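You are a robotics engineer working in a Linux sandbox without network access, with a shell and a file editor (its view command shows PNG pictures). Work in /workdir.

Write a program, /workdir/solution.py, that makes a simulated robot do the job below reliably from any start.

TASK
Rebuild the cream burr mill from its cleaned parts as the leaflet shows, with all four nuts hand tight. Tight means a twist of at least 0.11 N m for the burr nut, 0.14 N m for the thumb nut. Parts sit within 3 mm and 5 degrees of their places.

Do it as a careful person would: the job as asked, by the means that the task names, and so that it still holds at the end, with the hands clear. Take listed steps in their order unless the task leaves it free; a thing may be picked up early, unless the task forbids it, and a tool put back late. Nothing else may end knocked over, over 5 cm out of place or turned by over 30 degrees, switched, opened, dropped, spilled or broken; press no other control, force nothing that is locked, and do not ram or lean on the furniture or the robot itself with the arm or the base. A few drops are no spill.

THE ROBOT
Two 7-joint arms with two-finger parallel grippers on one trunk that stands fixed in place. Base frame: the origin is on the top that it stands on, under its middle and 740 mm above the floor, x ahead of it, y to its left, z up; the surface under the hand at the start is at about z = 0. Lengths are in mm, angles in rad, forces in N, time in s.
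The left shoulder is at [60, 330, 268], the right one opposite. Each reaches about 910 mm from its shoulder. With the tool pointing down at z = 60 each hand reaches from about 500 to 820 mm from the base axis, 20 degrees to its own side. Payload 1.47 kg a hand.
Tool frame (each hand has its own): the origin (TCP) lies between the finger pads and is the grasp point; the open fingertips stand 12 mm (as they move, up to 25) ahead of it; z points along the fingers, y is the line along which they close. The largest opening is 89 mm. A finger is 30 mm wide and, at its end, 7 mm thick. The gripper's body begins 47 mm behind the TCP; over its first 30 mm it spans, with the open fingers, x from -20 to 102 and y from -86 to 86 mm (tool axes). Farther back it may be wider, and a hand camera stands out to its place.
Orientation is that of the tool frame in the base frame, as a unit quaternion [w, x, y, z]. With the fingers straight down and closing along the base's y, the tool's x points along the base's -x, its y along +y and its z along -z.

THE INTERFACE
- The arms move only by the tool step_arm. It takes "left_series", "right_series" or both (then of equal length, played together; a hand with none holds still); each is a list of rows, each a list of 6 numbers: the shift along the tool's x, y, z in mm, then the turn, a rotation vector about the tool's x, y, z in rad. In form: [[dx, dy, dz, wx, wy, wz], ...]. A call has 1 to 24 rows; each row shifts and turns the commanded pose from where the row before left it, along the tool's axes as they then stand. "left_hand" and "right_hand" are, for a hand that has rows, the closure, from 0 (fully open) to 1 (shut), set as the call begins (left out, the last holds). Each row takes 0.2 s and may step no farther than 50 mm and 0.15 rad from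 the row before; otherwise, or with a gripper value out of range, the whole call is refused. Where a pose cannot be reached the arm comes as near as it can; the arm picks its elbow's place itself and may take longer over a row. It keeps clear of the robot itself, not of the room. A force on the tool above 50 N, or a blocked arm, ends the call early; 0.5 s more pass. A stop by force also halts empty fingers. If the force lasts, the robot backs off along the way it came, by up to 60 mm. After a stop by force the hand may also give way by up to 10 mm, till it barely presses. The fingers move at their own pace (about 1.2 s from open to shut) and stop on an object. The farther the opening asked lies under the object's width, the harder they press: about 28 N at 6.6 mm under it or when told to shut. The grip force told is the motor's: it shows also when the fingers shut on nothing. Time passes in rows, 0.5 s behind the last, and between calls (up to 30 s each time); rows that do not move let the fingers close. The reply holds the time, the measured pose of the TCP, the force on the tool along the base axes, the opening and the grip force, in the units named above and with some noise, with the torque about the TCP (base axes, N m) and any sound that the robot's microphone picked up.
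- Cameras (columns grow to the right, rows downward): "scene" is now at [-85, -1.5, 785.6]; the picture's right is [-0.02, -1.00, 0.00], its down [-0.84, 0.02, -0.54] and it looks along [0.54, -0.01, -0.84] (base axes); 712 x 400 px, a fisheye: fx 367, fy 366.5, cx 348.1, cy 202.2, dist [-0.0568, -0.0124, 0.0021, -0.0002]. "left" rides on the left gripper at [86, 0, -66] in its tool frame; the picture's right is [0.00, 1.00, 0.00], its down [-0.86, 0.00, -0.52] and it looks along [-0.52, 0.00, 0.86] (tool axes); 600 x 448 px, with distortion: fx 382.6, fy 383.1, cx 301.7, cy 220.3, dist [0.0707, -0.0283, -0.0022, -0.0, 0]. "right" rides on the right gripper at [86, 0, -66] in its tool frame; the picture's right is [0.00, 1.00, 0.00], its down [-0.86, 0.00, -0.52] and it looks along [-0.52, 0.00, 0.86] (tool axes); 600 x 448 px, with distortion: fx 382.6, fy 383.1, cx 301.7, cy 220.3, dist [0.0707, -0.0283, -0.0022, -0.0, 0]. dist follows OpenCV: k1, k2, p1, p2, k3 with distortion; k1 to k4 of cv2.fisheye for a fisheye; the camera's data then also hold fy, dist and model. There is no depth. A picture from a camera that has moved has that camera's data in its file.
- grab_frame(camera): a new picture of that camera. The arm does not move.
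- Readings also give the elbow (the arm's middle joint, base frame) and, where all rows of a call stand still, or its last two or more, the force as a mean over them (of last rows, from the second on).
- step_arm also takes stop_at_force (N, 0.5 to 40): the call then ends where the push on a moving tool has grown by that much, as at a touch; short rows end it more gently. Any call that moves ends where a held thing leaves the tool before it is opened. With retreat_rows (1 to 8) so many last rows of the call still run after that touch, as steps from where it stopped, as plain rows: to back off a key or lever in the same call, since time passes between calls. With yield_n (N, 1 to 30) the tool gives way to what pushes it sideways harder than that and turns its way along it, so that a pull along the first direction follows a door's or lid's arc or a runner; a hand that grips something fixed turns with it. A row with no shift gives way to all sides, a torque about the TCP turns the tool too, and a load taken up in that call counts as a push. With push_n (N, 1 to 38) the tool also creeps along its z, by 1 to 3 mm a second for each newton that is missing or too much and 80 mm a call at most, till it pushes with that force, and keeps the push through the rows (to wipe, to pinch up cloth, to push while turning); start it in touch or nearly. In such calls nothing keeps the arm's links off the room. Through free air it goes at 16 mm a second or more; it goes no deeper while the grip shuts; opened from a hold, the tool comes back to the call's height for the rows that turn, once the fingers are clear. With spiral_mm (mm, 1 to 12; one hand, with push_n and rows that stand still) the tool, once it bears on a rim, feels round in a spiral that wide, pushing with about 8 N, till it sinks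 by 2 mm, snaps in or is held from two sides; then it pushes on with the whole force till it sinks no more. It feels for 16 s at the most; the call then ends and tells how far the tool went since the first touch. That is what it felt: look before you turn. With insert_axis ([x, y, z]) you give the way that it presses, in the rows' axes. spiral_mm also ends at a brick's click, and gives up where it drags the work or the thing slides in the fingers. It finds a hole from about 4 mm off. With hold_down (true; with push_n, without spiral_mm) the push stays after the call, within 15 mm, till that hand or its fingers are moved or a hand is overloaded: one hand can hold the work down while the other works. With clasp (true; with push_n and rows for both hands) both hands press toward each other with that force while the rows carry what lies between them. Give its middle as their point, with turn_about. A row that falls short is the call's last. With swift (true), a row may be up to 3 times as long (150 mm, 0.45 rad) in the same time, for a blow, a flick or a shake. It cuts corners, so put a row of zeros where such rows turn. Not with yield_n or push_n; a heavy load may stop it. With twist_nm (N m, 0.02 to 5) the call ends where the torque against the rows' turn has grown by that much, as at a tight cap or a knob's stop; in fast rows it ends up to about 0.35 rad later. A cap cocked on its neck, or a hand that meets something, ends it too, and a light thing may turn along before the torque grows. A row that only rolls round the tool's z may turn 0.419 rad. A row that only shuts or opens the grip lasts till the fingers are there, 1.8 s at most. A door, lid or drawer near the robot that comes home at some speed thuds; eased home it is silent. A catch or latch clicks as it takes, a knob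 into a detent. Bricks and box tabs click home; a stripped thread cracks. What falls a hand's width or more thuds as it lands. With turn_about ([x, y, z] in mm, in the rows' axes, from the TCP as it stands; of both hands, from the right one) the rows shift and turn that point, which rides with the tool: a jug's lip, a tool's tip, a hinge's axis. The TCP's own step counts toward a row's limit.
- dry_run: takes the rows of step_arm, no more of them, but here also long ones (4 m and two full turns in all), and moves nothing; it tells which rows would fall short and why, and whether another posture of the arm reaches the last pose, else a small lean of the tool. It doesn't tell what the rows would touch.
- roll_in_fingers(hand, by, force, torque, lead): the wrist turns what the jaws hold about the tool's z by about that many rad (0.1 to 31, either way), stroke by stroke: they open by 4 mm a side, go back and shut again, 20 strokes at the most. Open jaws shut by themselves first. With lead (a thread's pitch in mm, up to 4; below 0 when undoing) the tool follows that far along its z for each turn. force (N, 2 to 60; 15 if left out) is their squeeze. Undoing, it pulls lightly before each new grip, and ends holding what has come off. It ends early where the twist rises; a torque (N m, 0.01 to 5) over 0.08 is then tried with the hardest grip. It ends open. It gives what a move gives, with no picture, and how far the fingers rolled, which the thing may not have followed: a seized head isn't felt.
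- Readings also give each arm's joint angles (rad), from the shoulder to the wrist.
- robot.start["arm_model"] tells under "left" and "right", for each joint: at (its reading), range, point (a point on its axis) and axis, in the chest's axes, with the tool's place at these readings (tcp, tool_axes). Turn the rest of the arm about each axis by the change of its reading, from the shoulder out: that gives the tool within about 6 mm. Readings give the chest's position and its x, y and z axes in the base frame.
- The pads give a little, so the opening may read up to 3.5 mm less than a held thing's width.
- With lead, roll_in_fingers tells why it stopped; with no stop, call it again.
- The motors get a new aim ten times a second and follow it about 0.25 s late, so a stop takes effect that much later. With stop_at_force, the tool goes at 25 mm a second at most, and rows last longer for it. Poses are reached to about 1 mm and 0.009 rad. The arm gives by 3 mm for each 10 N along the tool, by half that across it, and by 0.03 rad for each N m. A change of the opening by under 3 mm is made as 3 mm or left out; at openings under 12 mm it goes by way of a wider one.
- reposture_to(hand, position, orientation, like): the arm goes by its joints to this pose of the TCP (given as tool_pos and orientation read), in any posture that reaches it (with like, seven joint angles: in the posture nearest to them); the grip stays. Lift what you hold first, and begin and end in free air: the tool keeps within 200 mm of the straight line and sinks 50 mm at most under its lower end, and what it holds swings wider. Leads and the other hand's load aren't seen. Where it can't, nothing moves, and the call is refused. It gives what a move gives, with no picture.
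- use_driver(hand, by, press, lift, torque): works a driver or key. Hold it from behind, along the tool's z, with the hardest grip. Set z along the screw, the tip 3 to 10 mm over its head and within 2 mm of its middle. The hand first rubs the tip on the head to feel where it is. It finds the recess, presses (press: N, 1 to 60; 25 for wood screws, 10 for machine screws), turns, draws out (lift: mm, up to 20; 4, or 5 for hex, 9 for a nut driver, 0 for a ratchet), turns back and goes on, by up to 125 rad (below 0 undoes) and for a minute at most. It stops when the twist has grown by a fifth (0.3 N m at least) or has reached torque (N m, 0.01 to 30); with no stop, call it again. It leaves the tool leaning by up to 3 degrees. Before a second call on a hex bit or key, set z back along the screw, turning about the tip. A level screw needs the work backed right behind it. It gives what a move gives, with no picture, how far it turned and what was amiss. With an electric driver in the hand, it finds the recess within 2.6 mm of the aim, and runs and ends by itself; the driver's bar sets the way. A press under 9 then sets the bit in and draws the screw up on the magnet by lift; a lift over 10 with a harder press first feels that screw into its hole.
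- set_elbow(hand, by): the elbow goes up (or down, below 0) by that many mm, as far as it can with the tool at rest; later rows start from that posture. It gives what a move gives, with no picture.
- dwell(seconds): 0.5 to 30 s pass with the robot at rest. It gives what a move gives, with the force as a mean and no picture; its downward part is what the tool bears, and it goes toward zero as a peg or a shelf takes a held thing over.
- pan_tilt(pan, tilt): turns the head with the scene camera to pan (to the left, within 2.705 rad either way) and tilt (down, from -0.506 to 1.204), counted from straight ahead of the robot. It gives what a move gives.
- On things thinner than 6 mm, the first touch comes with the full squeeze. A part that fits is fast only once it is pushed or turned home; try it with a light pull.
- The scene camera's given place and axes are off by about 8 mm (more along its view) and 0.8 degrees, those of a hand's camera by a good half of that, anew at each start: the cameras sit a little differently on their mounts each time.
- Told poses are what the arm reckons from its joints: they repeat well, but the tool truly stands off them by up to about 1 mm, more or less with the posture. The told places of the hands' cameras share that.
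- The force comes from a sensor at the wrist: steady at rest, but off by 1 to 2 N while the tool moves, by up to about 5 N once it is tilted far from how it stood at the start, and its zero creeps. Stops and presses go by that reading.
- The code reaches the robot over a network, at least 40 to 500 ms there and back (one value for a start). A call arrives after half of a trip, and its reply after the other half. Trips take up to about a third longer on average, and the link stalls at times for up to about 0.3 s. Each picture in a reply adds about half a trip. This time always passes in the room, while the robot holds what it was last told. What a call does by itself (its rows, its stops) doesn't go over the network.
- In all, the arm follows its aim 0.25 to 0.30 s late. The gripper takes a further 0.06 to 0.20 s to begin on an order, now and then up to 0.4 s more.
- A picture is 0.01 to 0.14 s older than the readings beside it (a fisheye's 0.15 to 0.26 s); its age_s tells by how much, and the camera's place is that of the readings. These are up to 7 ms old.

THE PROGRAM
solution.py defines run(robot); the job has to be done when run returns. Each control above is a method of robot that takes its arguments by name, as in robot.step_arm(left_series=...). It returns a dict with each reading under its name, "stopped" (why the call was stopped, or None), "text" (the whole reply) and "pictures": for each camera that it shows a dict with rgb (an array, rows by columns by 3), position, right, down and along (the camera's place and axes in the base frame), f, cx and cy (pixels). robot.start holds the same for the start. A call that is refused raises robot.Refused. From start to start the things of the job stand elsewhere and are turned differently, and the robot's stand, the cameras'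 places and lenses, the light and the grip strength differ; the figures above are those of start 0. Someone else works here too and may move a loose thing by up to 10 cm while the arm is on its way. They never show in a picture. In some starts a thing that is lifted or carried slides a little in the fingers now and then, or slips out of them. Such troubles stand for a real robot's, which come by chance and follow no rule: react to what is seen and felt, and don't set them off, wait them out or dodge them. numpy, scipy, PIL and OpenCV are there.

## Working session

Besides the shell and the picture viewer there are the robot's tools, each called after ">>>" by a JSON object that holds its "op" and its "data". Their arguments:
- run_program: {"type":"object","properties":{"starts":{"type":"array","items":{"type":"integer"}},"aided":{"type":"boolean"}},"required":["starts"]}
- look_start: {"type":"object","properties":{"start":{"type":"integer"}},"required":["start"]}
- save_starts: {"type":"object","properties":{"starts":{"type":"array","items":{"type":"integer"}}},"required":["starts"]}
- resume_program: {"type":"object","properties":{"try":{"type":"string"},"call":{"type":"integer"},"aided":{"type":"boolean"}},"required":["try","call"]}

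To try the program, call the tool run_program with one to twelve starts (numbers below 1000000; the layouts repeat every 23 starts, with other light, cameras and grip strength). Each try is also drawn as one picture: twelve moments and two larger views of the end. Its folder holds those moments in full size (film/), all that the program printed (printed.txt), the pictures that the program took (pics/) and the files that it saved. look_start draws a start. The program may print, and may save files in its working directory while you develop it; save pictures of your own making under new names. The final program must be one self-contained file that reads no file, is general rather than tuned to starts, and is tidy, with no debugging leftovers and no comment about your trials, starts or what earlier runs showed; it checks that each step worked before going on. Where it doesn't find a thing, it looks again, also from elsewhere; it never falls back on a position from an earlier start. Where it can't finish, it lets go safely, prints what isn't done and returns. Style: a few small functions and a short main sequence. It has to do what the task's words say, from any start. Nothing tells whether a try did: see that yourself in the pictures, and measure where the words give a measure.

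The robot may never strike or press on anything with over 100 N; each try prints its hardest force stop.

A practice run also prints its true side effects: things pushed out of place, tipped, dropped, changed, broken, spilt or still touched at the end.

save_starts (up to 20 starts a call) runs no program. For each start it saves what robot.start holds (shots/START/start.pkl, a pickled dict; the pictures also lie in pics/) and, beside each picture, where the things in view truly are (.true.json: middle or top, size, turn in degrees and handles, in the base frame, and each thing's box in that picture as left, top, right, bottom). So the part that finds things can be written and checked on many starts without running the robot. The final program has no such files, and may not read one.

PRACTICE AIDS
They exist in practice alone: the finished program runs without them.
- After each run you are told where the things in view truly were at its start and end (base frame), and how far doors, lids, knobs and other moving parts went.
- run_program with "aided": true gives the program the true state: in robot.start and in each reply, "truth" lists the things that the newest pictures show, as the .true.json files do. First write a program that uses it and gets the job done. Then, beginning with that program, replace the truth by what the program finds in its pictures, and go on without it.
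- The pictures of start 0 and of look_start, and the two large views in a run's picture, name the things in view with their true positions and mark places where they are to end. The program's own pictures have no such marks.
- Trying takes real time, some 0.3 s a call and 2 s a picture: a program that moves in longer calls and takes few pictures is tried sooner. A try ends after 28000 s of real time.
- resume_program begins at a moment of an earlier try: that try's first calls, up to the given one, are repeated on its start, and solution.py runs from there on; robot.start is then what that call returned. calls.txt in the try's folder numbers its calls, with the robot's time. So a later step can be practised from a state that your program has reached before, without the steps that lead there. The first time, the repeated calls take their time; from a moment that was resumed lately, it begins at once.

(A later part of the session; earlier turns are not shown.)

```bash
cd /workdir && cat src/k_hand.py src/l_main.py
```

```text
# ---------------------------------------------------------------- taking parts and setting them down

IN_FINGERS = np.array([0.5, 0.5, 5.0, 0.0, 0.0, 0.02])


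def close_look(bot, hand, in_the_way=()):
    picture = bot.look(hand)
    for thing in in_the_way:
        hide([picture], thing)
    return picture


@contextmanager
def working(bot, reach, away=None):
    """Takes the hand to where its work begins; whatever happens then, it ends by drawing straight back as far."""
    hand, (start, axes) = reach.hand, tool_pose(reach.hand, reach.posture)
    away, there = -axes[:, 2] if away is None else away, False
    try:
        bot.park(other_hand(hand))
        bot.travel(hand, reach.posture)
        there = True
        yield
    except Blocked:
        bot.shunned[hand].append(reach.posture)
        raise
    finally:
        for _ in range(3 * there):
            here = bot.pose(hand)[0]
            if (start - here) @ away < 3 or not bot.slide(hand, here + (start - here) @ away * away, stop_at_force=10):
                break
            let_go(bot, hand)


def let_go(bot, hand):
    bot.grip(hand, min(bot.gap(hand) + 8, 89))
    bot.grips[hand] = None


def squeeze(bot, hand, kind):
    bot.grip(hand, kind.width - 9)
    check_gap(bot, hand, kind)


def check_gap(bot, hand, kind):
    if abs(bot.gap(hand) - kind.width) > 2.5:
        bot.grips[hand] = None
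        raise Trouble("it is not in the fingers")


def spotted(bot, hand, part, reach):
    """The part where the hand's camera shows it, within reach pixels of where it was thought to stand."""
    picture = close_look(bot, hand)
    seen = best_stance(picture, part, around(picture.project(part.middle), reach))
    if support(picture, seen)[0] < 0.12 or colour_match(picture, seen) < 0.002:
        raise Trouble("it is not where it was")
    period = 2 * PI / part.kind.alike
    return seen.turned(np.round(wrap(part.yaw - seen.yaw) / period) * period)


def take(bot, part, reach):
    """Picks a part up from the table."""
    hand, seen, grip = reach.hand, reach.thing, reach.hold.grip(part.kind)
    bot.grip(hand, opening(part.kind))
    with working(bot, reach):
        bot.loose.remove(part)
        for back in (max(part.kind.height - part.kind.tips, 10) + 8, 0.0):
            seen = spotted(bot, hand, seen, 25)
            if apart(seen, part) > 12 or abs(wrap(seen.yaw - reach.thing.yaw)) > 0.3:
                bot.loose.append(seen)
                raise Trouble("it stands otherwise than it seemed")
            position, axes = tool_for(seen, grip)
            bot.settle(hand, position - (back + 3) * axes[:, 2], axes)
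        bot.slide(hand, position, axes, step=1.5, stop_at_force=4)
        seen = spotted(bot, hand, seen, 6)
        squeeze(bot, hand, part.kind)
        position, axes = bot.pose(hand)
        centred = replace(seen, place=seen.place + (position - seen.place) @ axes[:, 1] * axes[:, 1])
        bot.holds(hand, fitted(centred, [close_look(bot, hand)], np.array([0.5, 0.5, 0, 0, 0, 0.03])))


def check_grip(bot, hand, picture):
    """Makes sure that the part is still in the fingers, and measures how far it has slid in them."""
    held = bot.held(hand)
    check_gap(bot, hand, held.kind)
    tries = [fitted(held.moved((0, 0, -drop, 0, 0, 0)), [picture], IN_FINGERS, (2.5, 1.5)) for drop in np.arange(0, 10, 1.5)]
    bot.holds(hand, max(tries, key=lambda t: support(picture, t)[0]))


def lower(bot, hand, height):
    """Lowers the held part gently till it bears on something or its foot is at this height; gives its foot's height."""
    bot.slide(hand, bot.pose(hand)[0] + (height - bot.held(hand).place[2]) * UP, step=1.5, stop_at_force=4)
    return bot.held(hand).place[2]


def bring(bot, hand, thing):
    """Moves the held part through free air till it stands as this thing does."""
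    bot.settle(hand, *tool_for(thing, bot.grips[hand]))


def raised(thing, height):
    return replace(thing, place=np.r_[thing.place[:2], height])


def set_down(bot, reach):
    hand = reach.hand
    with working(bot, reach):
        check_grip(bot, hand, close_look(bot, hand))
        bring(bot, hand, raised(reach.thing, 8.0))
        if lower(bot, hand, -6.0) > 4:
            raise Blocked("the spot on the table is not free")
        bot.loose.append(raised(bot.held(hand), 0.0))
        let_go(bot, hand)


# ---------------------------------------------------------------- putting parts on the mill

NEAR_SEAT = np.array([3.0, 3.0, 0.7, 0.0, 0.0, 0.03])


def locate(bot, hand, pictures):
    """Takes a picture with the part in hand, and measures from it where both the part and the mill are."""
    picture = close_look(bot, hand)
    check_grip(bot, hand, picture)
    for thing in bot.mounted + [bot.held(hand)]:
        hide([picture], thing)
    pictures.append(picture)
    mill = fitted(bot.mill, pictures, NEAR_SEAT, (12, 8, 5, 3, 2, 1.5) if len(pictures) == 1 else (4, 2.5, 1.5))
    if support(picture, mill)[0] < 0.1:
        raise Trouble("the mill is not where it was")
    bot.mill = raised(mill, 0.0)
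    return mill


def lay_against_face(bot, hand):
    """Brings the held part's back to just off the mill's front."""
    inward = bot.mill.axes[:, 1]
    if not bot.slide(hand, bot.pose(hand)[0] + 7 * inward, step=0.5, stop_at_force=3):
        raise Trouble("the mill's front was not felt")
    bot.slide(hand, bot.pose(hand)[0] - 0.7 * inward)


def sink(bot, hand, step):
    """Lowers the part till it rests; where it bears on a rim, the hand feels round for the way in."""
    for spiral in (3, 5, None):
        foot = lower(bot, hand, step.rest - 5)
        if foot < step.rest + 2 or not spiral:
            break
        bot.call("step_arm", **{f"{hand}_series": [[0.0] * 6] * 6}, push_n=8, spiral_mm=spiral,
                 insert_axis=(-UP @ bot.pose(hand)[1]).tolist())
    check_gap(bot, hand, step.kind)
    if abs(foot - step.rest) > 4 or foot > step.rest + 2:
        raise Trouble("it does not go in")


def fit(bot, reach, step):
    """Puts the held part in its seat."""
    hand, twist, pictures = reach.hand, reach.thing.yaw - bot.mill.yaw, []
    with working(bot, reach, UP):
        for above in (14.0, 4.0):
            seat = step.seated(locate(bot, hand, pictures)).moved((0, -3.0 * (step.kind is CHUTE), 0, 0, 0, twist))
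            if bot.held(hand).place[2] > step.entry + 30:
                bring(bot, hand, raised(seat, bot.held(hand).place[2]))
            bring(bot, hand, raised(seat, step.entry + above))
        if step.kind is CHUTE:
            lay_against_face(bot, hand)
        sink(bot, hand, step)
        if step.twist:
            screw_down(bot, hand, step)
        let_go(bot, hand)
    bot.done.append(step)


# ---------------------------------------------------------------- nuts

def free_sweep(bot, hand):
    """How far the tool may roll back and on from where it stands, for strokes as long as there is room for."""
    rolls = np.arange(-24, 25) * 0.1
    q = bot.joints(hand) + np.outer(rolls * MIRROR[hand][1], np.eye(7)[6])
    space = replace(bot.space(hand, touching=[bot.mill] + bot.mounted), shape=body(bot.gap(hand) + 8))
    clear = space.clearance(q, hand_low=True)
    free = (joint_room(q) > 0.04) & (np.abs(q[:, 6]) < 2.9) & (clear > min(clear[24] - 4, 12))
    back, on = -0.1 * np.argmin(np.r_[free[23::-1], 0]), 0.1 * np.argmin(np.r_[free[25:], 0])
    return max(back, min(on - 2.4, -1.2)), min(on, max(back + 2.4, 1.2))


def roll(bot, hand, angle, pace=0.4, first=(), **options):
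    """Rolls the tool about its z, clockwise from above; gives how far it went, and whether it was stopped."""
    count, before = min(int(abs(angle) / pace) + 1, 22), bot.pose(hand)[1]
    rows = [*first] + [[0, 0, 0, 0, 0, angle / count]] * count
    stopped = bot.call("step_arm", **{f"{hand}_series": rows}, **options)["stopped"]
    return wrap(Rotation.from_matrix(before.T @ bot.pose(hand)[1]).as_rotvec()[2] - angle / 2) + angle / 2, stopped


def screw_down(bot, hand, step):
    """Turns a nut on, stroke by stroke, till two strokes in a row meet more than the twist that it needs."""
    kind, (back, on) = step.kind, free_sweep(bot, hand)
    lowest = bot.pose(hand)[0][2] - bot.held(hand).place[2] + step.seat[2]
    to_go = 2 * PI * (step.rest - step.seat[2]) / step.lead
    angle, firm, idle = 0.0, 0, 0.0
    while to_go > -8 * PI:
        went, snug = (0.0, True) if firm else roll(bot, hand, on - angle, twist_nm=0.12)
        if snug:
            more, tight = roll(bot, hand, np.clip(on - angle - went, 0.05, 0.8), pace=0.04, twist_nm=step.twist + 0.06)
            tight = tight or abs(bot.now[f"{hand}_ft_torque"][2] - idle) > step.twist + 0.02
            went, firm = went + more, firm + 1 if tight else 0
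            if firm == 2:
                return
        to_go -= max(went, 0.5)
        down = np.clip(bot.pose(hand)[0][2] - lowest, 0, went * step.lead / (2 * PI))
        roll(bot, hand, back - angle - went, first=([0.0] * 6, [0, 0, down, 0, 0, 0]),
             **{f"{hand}_hand": 1 - (kind.width + 8) / 89})
        angle, idle = back, bot.now[f"{hand}_ft_torque"][2]
        squeeze(bot, hand, kind)
    raise Trouble("it does not come tight")


# ---------------------------------------------------------------- the job

def calibrate(bot, hand, pictures):
    """Measures how a hand's camera sits, taking more pictures with it as long as its fingers don't show well."""
    cells = table_cells(bot.room)
    cells = cells[np.linalg.norm((cells - SHOULDER[hand])[:, :2], axis=1) < 500]
    for _ in range(4):
        own = [picture for picture in pictures if picture.hand == hand]
        if len(own) >= 4:
            with suppress(Trouble):
                bot.mount[hand][:] = mount_from_fingers(own)
                return
        pictures += photograph(bot, cells, hands=[hand])


def missing(bot):
    """The parts that are still to be put on and that are not known to be anywhere."""
    at_hand = Counter(thing.kind for thing in bot.loose + list(filter(None, bot.grips.values())))
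    return Counter(step.kind for step in STEPS if step not in bot.done) - at_hand


def look_for_parts(bot, pictures):
    for thing in [bot.leaflet, bot.mill] + bot.mounted:
        hide(pictures, thing)
    bot.loose += find_parts(pictures, bot.room, missing(bot), bot.things)


def survey(bot, pictures):
    """Finds the mill and all parts anew from these pictures, and takes more from elsewhere while any is missing."""
    bot.leaflet = find_large(LEAFLET, pictures, bot.room)
    hide(pictures, bot.leaflet)
    bot.mill = find_large(MILL, pictures, bot.room)
    for height in (430.0, 360.0, None):
        bot.loose = []
        look_for_parts(bot, pictures)
        bot.room.unknown = 45.0
        if not missing(bot) or not height:
            return
        pictures += photograph(bot, table_cells(bot.room), height)


def put_aside(bot, hand):
    for spot in free_spots(bot, bot.held(hand))[:40]:
        there = Thing(bot.grips[hand].kind, spot)
        leave = reach_table(bot, hand, None, there, 14.0, turns=np.arange(12) * PI / 6)
        if leave.cost < 2.5:
            return set_down(bot, leave)
    raise Trouble("there is no free spot for it")


def recover(bot, places):
    """Empties the hands and finds what is missing: round these places first, then all over the table."""
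    for hand in HANDS:
        if bot.grips[hand]:
            put_aside(bot, hand)
    cells = table_cells(bot.room)
    if missing(bot):
        look_for_parts(bot, photograph(bot, cells[cdist(cells, places).min(1) < 130]))
    if missing(bot):
        survey(bot, photograph(bot, cells))


def carry_out(bot, step):
    """Takes a part of the step's kind to its seat, by way of a spot on the table if need be."""
    for _ in range(3):
        part = min((p for p in bot.loose if p.kind is step.kind), key=lambda p: apart(p, bot.mill), default=None)
        if not part:
            raise Trouble("it is not to be seen")
        bot.last_seen = part.place
        pick, put = plan(bot, part, step)
        take(bot, part, pick)
        if put.thing.place[2] > 0:
            return fit(bot, put, step)
        set_down(bot, put)
    raise Trouble("no hand gets it to its seat")


def assemble(bot):
    for step in STEPS[len(bot.done):]:
        bot.shunned = {hand: [] for hand in HANDS}
        for _ in range(6):
            try:
                carry_out(bot, step)
                break
            except Trouble as trouble:
                print(f"{step.kind.name}: {trouble}; trying again")
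                with suppress(Trouble):
                    recover(bot, [bot.last_seen] + [bot.pose(hand)[0] * (1, 1, 0) for hand in HANDS if bot.pose(hand)[0][2] < 500])
        else:
            return


def run(robot):
    bot = Bot(robot)
    try:
        bot.room = Room(look_round(bot))
        pictures = photograph(bot, table_cells(bot.room))
        for hand in HANDS:
            calibrate(bot, hand, pictures)
        survey(bot, pictures)
        assemble(bot)
    except Trouble as trouble:
        print(trouble)
    for hand in HANDS:
        with suppress(Trouble):
            bot.park(hand)
    left = [step.kind.name for step in STEPS if step not in bot.done]
    print("Not done: " + ", ".join(left) if left else "The mill is rebuilt.")
```

```bash
cd /workdir && cat src/d_pic.py src/g_match.py
```

```text
# ---------------------------------------------------------------- pictures

def squared_slopes(image):
    """The colours' squared gradient: its size, and its two parts at twice its angle."""
    x, y = (cv2.Sobel(image, -1, *order) / 8 for order in ((1, 0), (0, 1)))
    return np.stack([x * x + y * y, x * x - y * y, 2 * x * y], -1).sum(2)


class Picture:
    """A camera picture with its lens and place; mount corrects the told place (shift, rotation vector)."""

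    def __init__(self, data, mount):
        self.data, self.mount, self.rgb = data, mount, data["rgb"]
        self.soft = cv2.GaussianBlur(self.rgb.astype(np.float32), (0, 0), 0.8)
        u, _, v = np.linalg.svd(np.array([data["right"], data["down"], data["along"]]).T)
        self.told_axes, self.told_place = u @ v, np.array(data["position"], float)

    def camera(self, mount=None):
        mount = self.mount if mount is None else mount
        return (self.told_place + self.told_axes @ mount[:3],
                self.told_axes @ Rotation.from_rotvec(mount[3:]).as_matrix())

    def project(self, points, mount=None):
        """Pixel positions of base-frame points; far outside the picture for those not ahead of the lens."""
        place, axes = self.camera(mount)
        x, y, z = np.moveaxis((points - place) @ axes, -1, 0)
        k, r = self.data["dist"], np.hypot(x, y) + 1e-9
        angle = np.arctan2(r, z)
        if self.data["model"] == "fisheye":
            scale = angle * np.polyval([k[3], k[2], k[1], k[0], 1], angle ** 2) / r
            x, y = (np.where(angle < 1.2, v * scale, -10.0) for v in (x, y))
        else:
            x, y = (v / np.maximum(z, r / 10) for v in (x, y))
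            r2 = np.minimum(x * x + y * y, 1.3)
            scale = np.polyval([k[4], k[1], k[0], 1], r2)
            x, y = (x * scale + 2 * k[2] * x * y + k[3] * (r2 + 2 * x * x),
                    y * scale + 2 * k[3] * x * y + k[2] * (r2 + 2 * y * y))
        return np.stack([x * self.data["f"] + self.data["cx"], y * self.data["fy"] + self.data["cy"]], -1)

    def rays(self, uv):
        """The directions in which a hand camera looks at these pixel positions."""
        lens = np.array([[self.data["f"], 0, self.data["cx"]], [0, self.data["fy"], self.data["cy"]], [0, 0, 1]])
        flat = cv2.undistortPoints(np.reshape(uv, (-1, 1, 2)).astype(float), lens, np.array(self.data["dist"]))
        return unit(np.insert(flat.reshape(np.shape(uv)), 2, 1, -1) @ self.camera()[1].T)

    def onto_level(self, uv, z):
        place, rays = self.camera()[0], self.rays(uv)
        return place + rays * (z - place[2]) / np.minimum(rays[..., 2:], -1e-3)

    def mapped(self, test):
        """A mask from a test of pixel positions that is made on every fourth of them."""
        rows, columns = self.rgb.shape[:2]
        uv = np.stack(np.meshgrid(np.arange(1.5, columns, 4), np.arange(1.5, rows, 4)), -1)
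        return cv2.resize(test(uv).astype(np.float32), (columns, rows)) > 0.1

    def behind(self, balls, rim=8.0):
        offsets = balls[:, :3] - self.camera()[0]
        grazing = np.sqrt(np.maximum((offsets ** 2).sum(1) - (balls[:, 3] + rim) ** 2, 1))
        return self.mapped(lambda uv: (self.rays(uv) @ offsets.T > grazing).any(-1))

    @cached_property
    def blind(self):
        """Where something stands in the way."""
        return np.zeros(self.rgb.shape[:2], bool)

    @cached_property
    def slopes(self):
        return squared_slopes(self.soft)

    @cached_property
    def faint(self):
        """The squared gradient that grain and soft shadows may have."""
        return 9 * np.median(self.slopes[..., 0]) + (0.022 * (self.soft.mean(-1) + 25)) ** 2

    @cached_property
    def ridges(self):
        """The slopes, scaled to about 1 on a sharp edge and falling off fast beside it."""
        return self.slopes[..., 1:] / (cv2.dilate(self.slopes[..., 0], np.ones((3, 3))) + self.faint)[..., None]

    def sharp(self):
        """Where there are edges that blurring would weaken, as it does not those of shadows."""
        blurred = squared_slopes(cv2.GaussianBlur(self.soft, (0, 0), 2.5))[..., 0]
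        return self.slopes[..., 0] > 0.7 * self.faint + 2 * blurred

    def covered(self, things, rim=0):
        """Where these things show in the picture."""
        mask = np.zeros(self.rgb.shape[:2], np.uint8)
        for thing in things:
            for prism in thing.kind.prisms:
                uv = self.project(thing.at(prism.corners))
                cv2.fillConvexPoly(mask, cv2.convexHull(np.round(uv).astype(np.int32)), 1)
        return grown(mask, rim) if rim else mask > 0

    def shows(self, uv):
        """Whether these pixel positions lie in the picture and not where it is blind."""
        clear = np.pad(~self.blind[3:-3, 3:-3], 3).view(np.uint8)
        flat = np.reshape(uv, (-1, *np.shape(uv)[-2:]) if np.ndim(uv) > 1 else (1, 1, 2)).astype(np.float32)
        return cv2.remap(clear, flat, None, cv2.INTER_NEAREST).reshape(np.shape(uv)[:-1]) > 0

    def sample(self, uv, image=None):
        """The image at pixel positions given as a 2-D array of them."""
        return cv2.remap(self.soft if image is None else image, uv.astype(np.float32), None, cv2.INTER_LINEAR,
                         borderMode=cv2.BORDER_REPLICATE)


def level_grid(middle, half, step, z=0.0):
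    """Points of a square on a level plane; the first index runs along x."""
    ticks = np.arange(-half, half + step / 2, step)
    x, y = np.meshgrid(middle[0] + ticks, middle[1] + ticks, indexing="ij")
    return np.stack([x, y, np.full_like(x, z)], -1)


def opened(mask, size):
    return cv2.morphologyEx(mask.astype(np.uint8), cv2.MORPH_OPEN, np.ones((size, size), np.uint8)) > 0


def distance_to(mask):
    return cv2.distanceTransform((mask == 0).astype(np.uint8), cv2.DIST_L2, 5)


def grown(mask, rim):
    return distance_to(mask) <= rim


def patches(mask):
    """The connected patches of a mask, largest first."""
    count, labels, stats, _ = cv2.connectedComponentsWithStats(mask.astype(np.uint8), connectivity=4)
    return [labels == i for i in 1 + np.argsort(-stats[1:, cv2.CC_STAT_AREA])]


def enclosing_box(points):
    """Middle, turn and half sizes of the smallest rectangle round the points, its long side first."""
    middle, size, degrees = cv2.minAreaRect(np.ascontiguousarray(points[:, :2], np.float32))
    return np.array(middle), np.radians(degrees) + (PI / 2 if size[0] < size[1] else 0), np.sort(size)[::-1] / 2


def tint(rgb):
    """Blueness and greenness: what is left of a colour without its brightness."""
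    red, green, blue = np.moveaxis(np.log(rgb + 8.0), -1, 0)
    return np.stack([blue - red, green - (red + blue) / 2], -1)


def table_tint(tints):
    """The tint of the table, the bluest of the large things in view."""
    return np.median(tints[tints[:, 0] >= np.percentile(tints[:, 0], 60)], 0)


def mostly(pictures, masks, grid):
    """The grid points that lie in the mask in most of the pictures that show them."""
    votes = np.zeros(grid.shape[:2])
    for picture, mask in zip(pictures, masks):
        uv = picture.project(grid)
        votes += picture.shows(uv) * (picture.sample(uv, mask.astype(np.float32)) - 0.5)
    return votes > 0


def find_table(pictures):
    """The table's middle, turn and half sizes, and points of the dark floor that shows round it."""
    top, floor = level_grid((200, 0), 1400, 10), level_grid((0, 0), 1600, 20, -740.0)
    tints, lights = [tint(p.soft) for p in pictures], [p.soft.max(-1) for p in pictures]
    ahead = [p.project(level_grid((220, 0), 200, 10)) for p in pictures]
    colour = table_tint(np.vstack([p.sample(uv, t)[p.shows(uv)] for p, uv, t in zip(pictures, ahead, tints)]))
    blue = [(np.abs(t - colour) < (0.11, 0.045)).all(-1) & (v > 30) & (v < 235) for t, v in zip(tints, lights)]
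    pieces = patches(opened(mostly(pictures, blue, top), 4))
    table = top[np.any([p for p in pieces if p.sum() > 0.15 * pieces[0].sum()], 0)]
    dark = mostly(pictures, [v < 0.25 * np.percentile(v, 90) for v in lights], floor)
    return *enclosing_box(table), floor[opened(dark, 15) & patches(dark)[0]]


# ---------------------------------------------------------------- matching shapes to pictures

ON_TABLE = np.array([20.0, 20.0, 0.0, 0.0, 0.0, 0.3])  # how far a pose may be off, along and about its axes
MOUNT_PLAY = np.array([3.0, 3.0, 4.5, 0.005, 0.005, 0.005])
FINGER_OUTLINE = np.array([  # straight pieces of an open finger's outline as its camera sees it, in the tool frame
    [(15, 52.15, -1), (15, 52.15, 7)], [(15, 47.7, 9.5), (15, 50.3, 9.5)],
    [(-9, 44.4, 9.16), (9, 44.4, 9.16)], [(-14, 44.4, -6), (-14, 44.4, 6)]])


def fingers(position, axes, gap):
    """A hand's fingers as a thing, to tell what they hide."""
    tip, inner = fingertip(gap), gap / 2
    parts = [(15, 0, 8, tip - 70, tip - 1), (11, 0, 14.5, tip - 70, tip - 12), (15, 0, 30, tip - 75, tip - 50)]
    prisms = [slab(x, *sorted([side * (inner + a), side * (inner + b)]), low, high)
              for side in (-1, 1) for x, a, b, low, high in parts]
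    return Thing(Kind("fingers", 60, 70, prisms), position, axes)


class HandPicture(Picture):
    """A picture by a hand's camera; it is blind where the fingers or the robot's other parts (as balls) show."""

    def __init__(self, data, mount, hand, fingers, robot):
        super().__init__(data, mount)
        self.hand, self.told_place, self.fingers, self.robot = hand, fingers.at(EYE), fingers, robot

    @cached_property
    def blind(self):
        return self.covered([self.fingers], 5) | self.behind(self.robot)


def mount_from_fingers(pictures):
    """How a hand's camera sits on its mount, from the dark outline that its open fingers leave in all its pictures."""
    light = np.percentile([p.soft.mean(-1) for p in pictures], 75, 0)
    dark = light < np.percentile(light[-120:], [8, 55]) @ (0.6, 0.4)
    outside = cv2.GaussianBlur(np.where(dark, 0.5 - distance_to(~dark), distance_to(dark) - 0.5).astype(float), (0, 0), 1)
    points = np.linspace(FINGER_OUTLINE[:, 0], FINGER_OUTLINE[:, 1], 8).reshape(-1, 3)
    points = pictures[-1].fingers.at(np.vstack([points, points * (1, -1, 1)]))

    def misses(x):
        return np.r_[map_coordinates(outside, pictures[-1].project(points, x * MOUNT_PLAY).T[::-1], order=1, mode="nearest"), x]

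    fit = least_squares(misses, np.zeros(6), loss="soft_l1")
    if np.percentile(np.abs(fit.fun[:-6]), 85) > 1.2:
        raise Trouble("the fingers do not show clearly")
    return fit.x * MOUNT_PLAY


def drawn(picture, thing):
    """The thing's edge points that should show: in its own frame, in the picture, and their normals there."""
    points, along = thing.edges(picture.camera()[0])
    uv = picture.project(thing.at(points))
    normal = unit(picture.project(thing.at(points + 0.2 * along)) - uv)[:, ::-1] * (1, -1)
    return points, uv, normal


def doubled(normal):
    return np.stack([normal[..., 0] ** 2 - normal[..., 1] ** 2, 2 * normal[..., 0] * normal[..., 1]], -1)


def support(picture, thing):
    """How well the picture bears out the thing's edges (0 to 1), and the share of them that is in view."""
    _, uv, normal = drawn(picture, thing)
    shown = picture.shows(uv)
    ridges = (picture.sample(uv[None], picture.ridges)[0] * doubled(normal)).sum(1)
    return ridges[shown].sum() / max(shown.sum(), 1), shown.mean()


def nearest_edges(picture, thing, reach):
    """For the thing's edge points: the picture's edge across each, within reach pixels, and how clear it is."""
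    points, uv, normal = drawn(picture, thing)
    steps = np.arange(-reach - 1, reach + 1.1, 0.5)
    across = uv[:, None] + steps[:, None] * normal[:, None]
    slopes = picture.sample(across, picture.slopes)
    height = np.sqrt(np.maximum(slopes[..., 0] + (slopes[..., 1:] * doubled(normal)[:, None]).sum(-1), 0) / 2)
    before, at, after = height[:, :-2], height[:, 1:-1], height[:, 2:]
    clear = (at > before) * (at >= after) * at ** 2 / (slopes[:, 1:-1, 0] + picture.sample(uv[:, None], picture.faint))
    best = np.arange(len(uv)), (clear * np.sqrt(at) / (1 + (steps[1:-1] / reach) ** 2)).argmax(1)
    shift = steps[1:-1][best[1]] + 0.25 * ((before - after) / np.minimum(before - 2 * at + after, -1e-6))[best]
    good = picture.shows(across).all(1) & (clear[best] > 0.3)
    return points[good], (uv + shift[:, None] * normal)[good], normal[good], clear[best][good]


def fitted(thing, pictures, play, reaches=(4, 2.5, 1.5)):
    """The thing, moved till its edges lie on the pictures'."""
    scale = np.r_[play[:5], play[5] * (thing.kind.alike < 24)]
    free, x = np.diag(scale)[scale > 0], np.zeros((scale > 0).sum())

    def misses(x, found):
        moved = thing.moved(x @ free)
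        return np.concatenate([((p.project(moved.at(points)) - uv) * normal).sum(1)
                               for p, (points, uv, normal, _) in zip(pictures, found)])

    for reach in reaches:
        found = [nearest_edges(p, thing.moved(x @ free), reach) for p in pictures]
        miss, clear = misses(x, found), np.concatenate([f[3] for f in found])
        slope = np.stack([misses(x + 0.01 * step, found) - miss for step in np.eye(len(x))], 1) / 0.01
        step = np.zeros(len(x))
        for _ in range(6):
            weighted = slope.T * clear / (1 + ((miss + slope @ step) / (0.4 * reach)) ** 2) * 0.3
            step = -np.linalg.solve(weighted @ slope + np.eye(len(x)), weighted @ miss + x)
        x += step
    return thing.moved(x @ free)


def best_shift(picture, thing, centres):
    """Tries the thing with its middle at each of these pixels: the best one's support, and the thing moved there."""
    _, uv, normal = drawn(picture, thing)
    thin = slice(None, None, len(uv) // 100 + 1)
    tried = centres[:, None].astype(np.float32) + (uv - picture.project(thing.middle))[thin].astype(np.float32)
    shown = picture.shows(tried)
    scores = np.einsum("ijk,jk,ij->i", picture.sample(tried, picture.ridges), doubled(normal[thin]), shown)
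    scores /= np.maximum(shown.sum(1), 0.7 * shown.shape[1])
    middle = picture.onto_level(centres[scores.argmax()], thing.middle[2])
    return scores.max(), replace(thing, place=thing.place + middle - thing.middle)


def around(uv, reach, step=1.0):
    return level_grid(uv, reach, step).reshape(-1, 3)[:, :2]
```

```bash
cd /workdir && cat src/h_survey.py src/i_find.py; cat dev.py; cat res.py; cat build.sh
```

```text
# ---------------------------------------------------------------- looking over the table

def look_round(bot):
    pictures = []
    for pan in (-2.4, -1.2, 0.0, 1.2, 2.4):
        bot.call("pan_tilt", pan=pan, tilt=0.98)
        bot.call("dwell", seconds=0.5)
        pictures.append(bot.look("scene"))
    return pictures


def views_from_above(bot, cells, height, hands):
    """Few hand-camera postures, looking straight down, that together show these points of the table."""
    options = []
    for hand in hands:
        eyes = level_grid(SHOULDER[hand] + bot.rng.uniform(-40, 40, 3), 700, 80, height).reshape(-1, 3)
        eyes = eyes[bot.room.inside_edge(eyes) > 40]
        yaw = np.arctan2(*(eyes - SHOULDER[hand]).T[1::-1]) + PI
        axes = downward(yaw, -EYE_TILT)
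        q = postures(hand, eyes - apply(axes, EYE), axes)[:, ::len(SWINGS)]
        q = q[np.arange(len(q)), np.nan_to_num(np.abs(q[..., [2, 4]]).sum(-1), nan=9).argmin(1)]
        good = np.nonzero(ordinary(q) & (np.abs(q[:, 0]) < 2.1))[0]
        for k in good[bot.space(hand, parked=True).clearance(q[good]) > 35]:
            x, y, _ = ((cells - eyes[k]) @ turn(2, yaw[k])).T / height
            shown = (np.abs(y) < 0.66) & (x < 0.48) & (x > -0.28)
            for thing in filter(None, (bot.leaflet, bot.mill)):
                shown[shown] = ~thing.hides(cells[shown], eyes[k])
            options.append((hand, q[k], shown))
    views, unseen = [], np.ones(len(cells), bool)
    while options:
        hand, q, shown = max(options, key=lambda o: (o[2] & unseen).sum())
        if (shown & unseen).sum() < 1 + 0.004 * len(cells):
            break
        views.append((hand, q))
        unseen &= ~shown
    return sorted(views, key=lambda v: (v[0], v[1][0]))


def photograph(bot, cells, height=430.0, hands=HANDS):
    """Pictures from above that together show these points; a view that the arm does not get to is left out."""
    pictures = []
    for hand, q in views_from_above(bot, cells, height, [hand for hand in hands if not bot.grips[hand]]):
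        with suppress(Trouble):
            bot.park(other_hand(hand))
            bot.grip(hand, 89)
            bot.travel(hand, q)
            pictures.append(bot.look(hand))
    return pictures


def table_cells(room, step=30):
    """Points of the table within the arms' reach."""
    cells = level_grid(room.middle, 800, step).reshape(-1, 3)
    near = np.min([np.linalg.norm((cells - s)[:, :2], axis=1) for s in SHOULDER.values()], 0)
    return cells[(room.inside_edge(cells) > 10) & (near < 760) & (near > 60) & (cells[:, 0] > -220)]


# ---------------------------------------------------------------- finding things

def bareness(pictures, grid, room):
    """For grid points: 1 where the table shows, down to -1 where it never does, 0 where nothing is known."""
    seen, bare = np.zeros((2, *grid.shape[:2]))
    for picture in pictures:
        uv = picture.project(grid)
        shown = picture.shows(uv) & (room.inside_edge(grid) > 10)
        if shown.sum() > 500:
            tints = picture.sample(uv, tint(picture.soft))
            seen += shown
            bare += shown * (tints[..., 0] > table_tint(tints[shown])[0] - 0.13)
    return np.minimum(4 * bare / np.maximum(seen, 1) - 1, 1) * (seen > 0)


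def find_large(kind, pictures, room, step=5.0):
    """Finds the mill or the leaflet by the patch of table that it covers, then by its edges."""
    grid = level_grid(room.middle, 800, step)
    bare, foot = bareness(pictures, grid, room), kind.prisms[0].corners
    middle, half = (foot.max(0) + foot.min(0)) / 2 * (1, 1, 0), np.ptp(foot, axis=0)[:2] / 2
    guesses = []
    for yaw in np.arange(60) * PI / 60:
        outside = (np.abs(level_grid((0, 0), step * int(kind.radius / step + 20), step) @ turn(2, yaw))[..., :2] - half).max(-1)
        fit = cv2.filter2D(bare, -1, np.clip(outside / 5, -1, 1) * (outside < 20), borderType=cv2.BORDER_CONSTANT)
        guesses.append((fit.max(), yaw, grid[np.unravel_index(fit.argmax(), fit.shape)]))
    _, yaw, place = max(guesses, key=lambda guess: guess[0])
    ways = [Thing(kind, place - turn(2, a) @ (middle + (x * half[0], 0, 0)), turn(2, a))
            for a in (yaw, yaw + PI) for x in (0, -0.15, 0.15)]
    pictures = sorted(pictures, key=lambda p: -support(p, ways[0])[1])[:4]
    ways = [fitted(way, pictures, ON_TABLE, reaches=(12, 8, 6, 4, 2.5)) for way in ways]
    return max(ways, key=lambda way: sum(np.prod(support(p, fitted(way, [p], ON_TABLE, reaches=(6, 3)))) for p in pictures))


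def hide(pictures, thing):
    for picture in pictures:
        picture.blind |= picture.covered([thing], 8)


def blobs(picture, room):
    """A mask for each patch of sharp edges on the table, with its gaps filled."""
    blind = picture.blind | picture.mapped(lambda uv: room.inside_edge(picture.onto_level(uv, 0.0)) < 20)
    sharp, clear = picture.sharp() & ~blind, ~grown(blind, 6)
    outlines = cv2.findContours(grown(sharp, 3).astype(np.uint8), cv2.RETR_EXTERNAL, cv2.CHAIN_APPROX_SIMPLE)[0]
    masks = (cv2.fillConvexPoly(np.zeros(sharp.shape, np.uint8), cv2.convexHull(o), 1) > 0 for o in outlines if len(o) > 10)
    return [mask for mask in masks if (mask & sharp & clear).sum() > 30]


def explained(picture, thing, region):
    """The share of the sharp edges in a region that are the thing's own."""
    own = np.zeros(region.shape, bool)
    uv = picture.project(thing.at(thing.edges(picture.camera()[0], 0.4)[0]))
    x, y = np.round(uv[picture.shows(uv)]).astype(int).T
    own[y, x] = True
    region = region & ~picture.blind
    edges = np.linalg.norm(picture.ridges[region], axis=-1) ** 3
    return edges[grown(own, 2)[region]].sum() / (edges.sum() + 5)


def colour_match(picture, thing):
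    """How well (0 to 1) the colour where the thing shows is that of its kind."""
    away = np.where(picture.blind, np.inf, distance_to(picture.covered([thing])))
    own, round_it = picture.soft[away == 0], picture.soft[(away > 8) & (away < 20)]
    if min(len(own), len(round_it)) < 10:
        return 0.0
    own, round_it, usual = own.mean(0), np.median(round_it, 0), np.array(thing.kind.colour)
    colour = np.r_[tint(own) - tint(round_it), np.log((own.mean() + 8) / (round_it.mean() + 8))]
    return np.exp(-0.5 * (((colour - usual) / ((0.08, 0.05, 0.45) + np.abs(usual) * (0.35, 0.25, 0))) ** 2).sum())


def best_stance(picture, thing, centres):
    """The thing standing, in any turn, at that one of these pixels where the picture bears it out best."""
    tries = [best_shift(picture, thing.turned(yaw), centres) for yaw in np.arange(24 // thing.kind.alike) * PI / 12]
    tries = [fitted(t, [picture], ON_TABLE, reaches=(2.5, 1.5)) for _, t in sorted(tries, key=lambda t: -t[0])[:3]]
    return max(tries, key=lambda t: support(picture, t)[0])


def matched(picture, kind, blob):
    """The kind standing where it best fits a blob, and how well (0 to 1) it does."""
    pixels = np.argwhere(blob)[:, ::-1]
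    thing = Thing(kind, picture.onto_level(pixels.mean(0), kind.height / 2) * (1, 1, 0))
    size = picture.covered([thing]).sum() / len(pixels)
    if not 0.04 < size < 2.5 or size > 0.4 and colour_match(picture, thing) < 0.002:
        return 0.0, thing
    centres = pixels[(pixels.sum(1) % 2 == 0) & (distance_to(~blob)[blob] > min(0.3 * np.sqrt(size * len(pixels)), 12) - 3)]
    thing = best_stance(picture, thing, np.vstack([centres[::len(centres) // 2000 + 1], pixels.mean(0)]))
    edges, shown = support(picture, thing)
    return edges * min(shown / 0.8, 1) * explained(picture, thing, blob) * colour_match(picture, thing), thing


def in_view(picture, thing):
    return picture.shows(picture.project(thing.at(np.vstack([p.corners for p in thing.kind.prisms])))).mean()


def overlap(a, b):
    return apart(a, b) < 0.6 * (a.kind.radius + b.kind.radius)


def find_parts(pictures, room, wanted, known):
    """The best matches for the wanted kinds (a Counter) that do not stand where a known thing does."""
    sightings = [(*matched(p, kind, blob), p) for p in pictures for blob in blobs(p, room) for kind in wanted]
    sightings, rated = [s for s in sightings if s[0] > 0.06], []
    for _, thing, _ in sightings:
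        same = [(score, t) for score, t, _ in sightings if t.kind is thing.kind and apart(t, thing) < 10]
        chances = max(len(same), sum(in_view(p, thing) > 0.8 for p in pictures))
        scores, things = zip(*same)
        place = np.average([t.place for t in things], 0, np.square(scores))
        rated.append((sum(scores) / (chances + 0.3), replace(things[np.argmax(scores)], place=place)))
    sites = []
    for score, thing in sorted(rated, key=lambda r: -r[0]):
        if not any(overlap(thing, t) for t in known):
            site = next((site for site in sites if overlap(thing, site["first"])), None)
            if site is None:
                sites.append(site := {"first": thing})
            site.setdefault(thing.kind, (score, thing))
    slots = list(wanted.elements())
    scores = np.array([[site.get(kind, (0,))[0] for kind in slots] for site in sites]).reshape(-1, len(slots))
    return [sites[i][slots[j]][1] for i, j in zip(*linear_sum_assignment(-scores)) if scores[i, j] > 0.11]




# ======== development harness (not part of the final program)
import pickle,time,base64,traceback,zlib
np.set_printoptions(precision=1,suppress=True,linewidth=200)
DEV={'n':0,'pics':[],'states':{},'truth':[],'tag':'','t0':time.time()}
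LOG=open('log.txt','w');EV=open('ev.txt','w')
def ev(*a): print(DEV['n'],*a,file=EV,flush=True)
KINDS={k.name:k for k in (MILL,LEAFLET,CUP,CHUTE,SWEEPER,CONE,BURR_NUT,SPACER,CARRIER,THUMB_NUT,RING_BURR,TUBE,STOPPER)}
TNAME={'mill':'burr mill','stopper':'bean tube stopper'}
def pk(t): return t and (t.kind.name,t.place.tolist(),t.axes.tolist())
def upk(t): return t and Thing(KINDS[t[0]],np.array(t[1]),np.array(t[2]))
def state(b): return dict(room={k:np.array(v).tolist() for k,v in b.room.__dict__.items()} if b.room else None,mount={h:b.mount[h].tolist() for h in HANDS},grips={h:pk(b.grips[h]) for h in HANDS},leaflet=pk(b.leaflet),mill=pk(b.mill),loose=[pk(t) for t in b.loose],done=[STEPS.index(s) for s in b.done],n=DEV['n'])
def restore(b,s):
    b.room=Room.__new__(Room);b.room.__dict__.update({k:np.array(v) for k,v in s['room'].items()})
    for h in HANDS: b.mount[h][:]=s['mount'][h];b.grips[h]=upk(s['grips'][h])
    b.leaflet,b.mill,b.loose,b.done=upk(s['leaflet']),upk(s['mill']),[upk(t) for t in s['loose']],[STEPS[i] for i in s['done']];DEV['n']=s['n']
def err(t):
    c=[x for x in DEV['truth'] if x['name']==TNAME.get(t.kind.name,t.kind.name)]
    if not c: return '-'
    m=t.at((0,{'mill':-33.3,'burr carrier':9}.get(t.kind.name,0),0));x=min(c,key=lambda x:np.hypot(*(np.array(x['centre'])-m)[:2]))
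    e=(m-x['centre'])[:2]
    return f"e({e[0]:.1f},{e[1]:.1f},{t.place[2]-x['foot_top_z'][0]:.1f})"+(f" y{np.degrees(wrap((t.yaw-np.radians(x['yaw']))*t.kind.alike)/t.kind.alike):.1f}" if t.kind.alike<24 else '')+(f" TILT{x['tilt']}" if x['tilt'] else '')
_call=Bot.call
def call(b,c,**a):
    try: r=_call(b,c,**a)
    except Refusal as e: ev('REFUSED',str(e)[:150]);raise
    if c!='dry_run': DEV['n']+=1
    if r.get('truth') is not None and c=='grab_frame': DEV['truth']=r['truth']
    h=a.get('hand') or a.get('camera') or ('left' if 'left_series' in a else 'right')
    args={k:(v if not k.endswith('series') else (len(v),np.round(np.sum(v,0),2).tolist())) for k,v in a.items() if k not in ('like','orientation','position','insert_axis')}
    extra=' | '.join(l for l in r['text'].split('\n') if not l.startswith(('left_','right_','chest','head','clock','taken')) and 'joints allow' not in l).replace('; the commanded pose is now the measured one','')
    if h in HANDS and c!='grab_frame':
        p=b.pose(h)[0];l=(p-b.mill.place)@b.mill.axes if b.mill and np.hypot(*(p-b.mill.place)[:2])<130 else p
        print(DEV['n'],b.now['clock'],c,args,np.array(l),'F',np.array(b.now[h+'_ft_force']),'Tz',b.now[h+'_ft_torque'][2],'gap',b.gap(h),b.now[h+'_gripper_force'],'q',np.round(b.joints(h),2).tolist(),extra,file=LOG,flush=True)
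    else: print(DEV['n'],c,args,extra,file=LOG,flush=True)
    if 'heard' in extra or 'left the tool' in extra or 'fall short' in extra or 'out of reach' in extra or r.get('stopped') and not ('stop_at_force' in a or 'twist_nm' in a or 'spiral_mm' in a): ev('!',c,extra[:140])
    if c=='grab_frame':
        d=dict(r['pictures'][a['camera']]);d['rgb']=cv2.imencode('.png',d['rgb'])[1].tobytes()
        DEV['pics'].append(dict(n=DEV['n'],tag=DEV['tag'],cam=a['camera'],data=d,now={k:v for k,v in b.now.items() if k not in('pictures','text')},state=state(b)))
    return r
Bot.call=call
def traced(name,before=None,after=None):
    f=globals()[name]
    def g(*a,**k):
        old=DEV['tag'];DEV['tag']=name;x=before(*a,**k) if before else None
        try: r=f(*a,**k)
        except Trouble as e: ev('  x',name,e);raise
        finally: DEV['tag']=old
        if after: after(x,r,*a,**k)
        return r
    globals()[name]=g
_support=support
def support(p,t): DEV['pic']=p;return _support(p,t)
def sup(t): return '%.2f/%.2f'%_support(DEV['pic'],t)
def b_carry(b,step): DEV['states'][DEV['n']]=state(b);ev('STEP',STEPS.index(step),step.kind.name,f"t={b.now['clock']:.0f} real={time.time()-DEV['t0']:.0f}")
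traced('carry_out',b_carry)
traced('take',lambda b,p,r:ev(' take',r.hand,f'pitch {r.hold.pitch} cost {r.cost:.1f}',p.place[:2]),lambda x,_,b,p,r:ev(' took',b.gap(r.hand),b.now[r.hand+'_gripper_force'],b.grips[r.hand].place-r.hold.grip(p.kind).place))
traced('spotted',None,lambda x,r,b,h,p,*a,**k:ev('  spot',f'{apart(r,p):.1f}',err(r),sup(r),f"c{colour_match(DEV['pic'],r):.2f}"))
traced('check_grip',lambda b,h,p:b.held(h),lambda x,r,b,h,p:ev('  grip',b.held(h).place-x.place,err(b.held(h)),sup(b.held(h))))
traced('locate',lambda b,*a:b.mill,lambda x,r,b,*a:ev('  mill',r.place-x.place,err(r),sup(r)))
def inmill(b,h): return (b.held(h).place-b.mill.place)@b.mill.axes
traced('lower',None,lambda x,r,b,h,z:ev('  lower',inmill(b,h) if z>0 else r,'F',np.array(b.now[h+'_ft_force'])))
traced('screw_down',lambda b,h,s:DEV['n'],lambda x,r,b,h,s:ev('  screwed',DEV['n']-x,'calls Tz',b.now[h+'_ft_torque'][2]))
traced('survey',None,lambda x,r,b,p:ev('survey',len(p),'pics, missing',[k.name for k in missing(b).elements()]))
traced('calibrate',None,lambda x,r,b,h,p:ev('mount',h,b.mount[h][:3],b.mount[h][3:]*1000))
for name in ('set_down','recover','fit','plan','photograph'): traced(name)
RESUME=None
_run=run
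def run(robot):
    try:
        if RESUME:
            b=Bot(robot);restore(b,RESUME);globals().get('resumed',assemble)(b)
        else: _run(robot)
    except Exception: ev(traceback.format_exc());print(traceback.format_exc()[-600:])
    finally:
        ev('END',f"real={time.time()-DEV['t0']:.0f} cpu={time.process_time():.0f}")
        pickle.dump(DEV['pics'],open('pics.pkl','wb'));pickle.dump(DEV['states'],open('states.pkl','wb'))
# usage: res.py runs/NNN_startS CALL [exp.py]  -> builds solution that resumes from the state saved at that call
import sys,pickle,subprocess
S=pickle.load(open(sys.argv[1]+'/states.pkl','rb'));open('/tmp/data.py','w').write(f'RESUME={S[int(sys.argv[2])]!r}\n')
subprocess.run(['./build.sh','dev.py','/tmp/data.py']+sys.argv[3:])
#!/bin/bash
cat src/[a-z]_*.py $@ > solution.py
python3 -m py_compile solution.py
```

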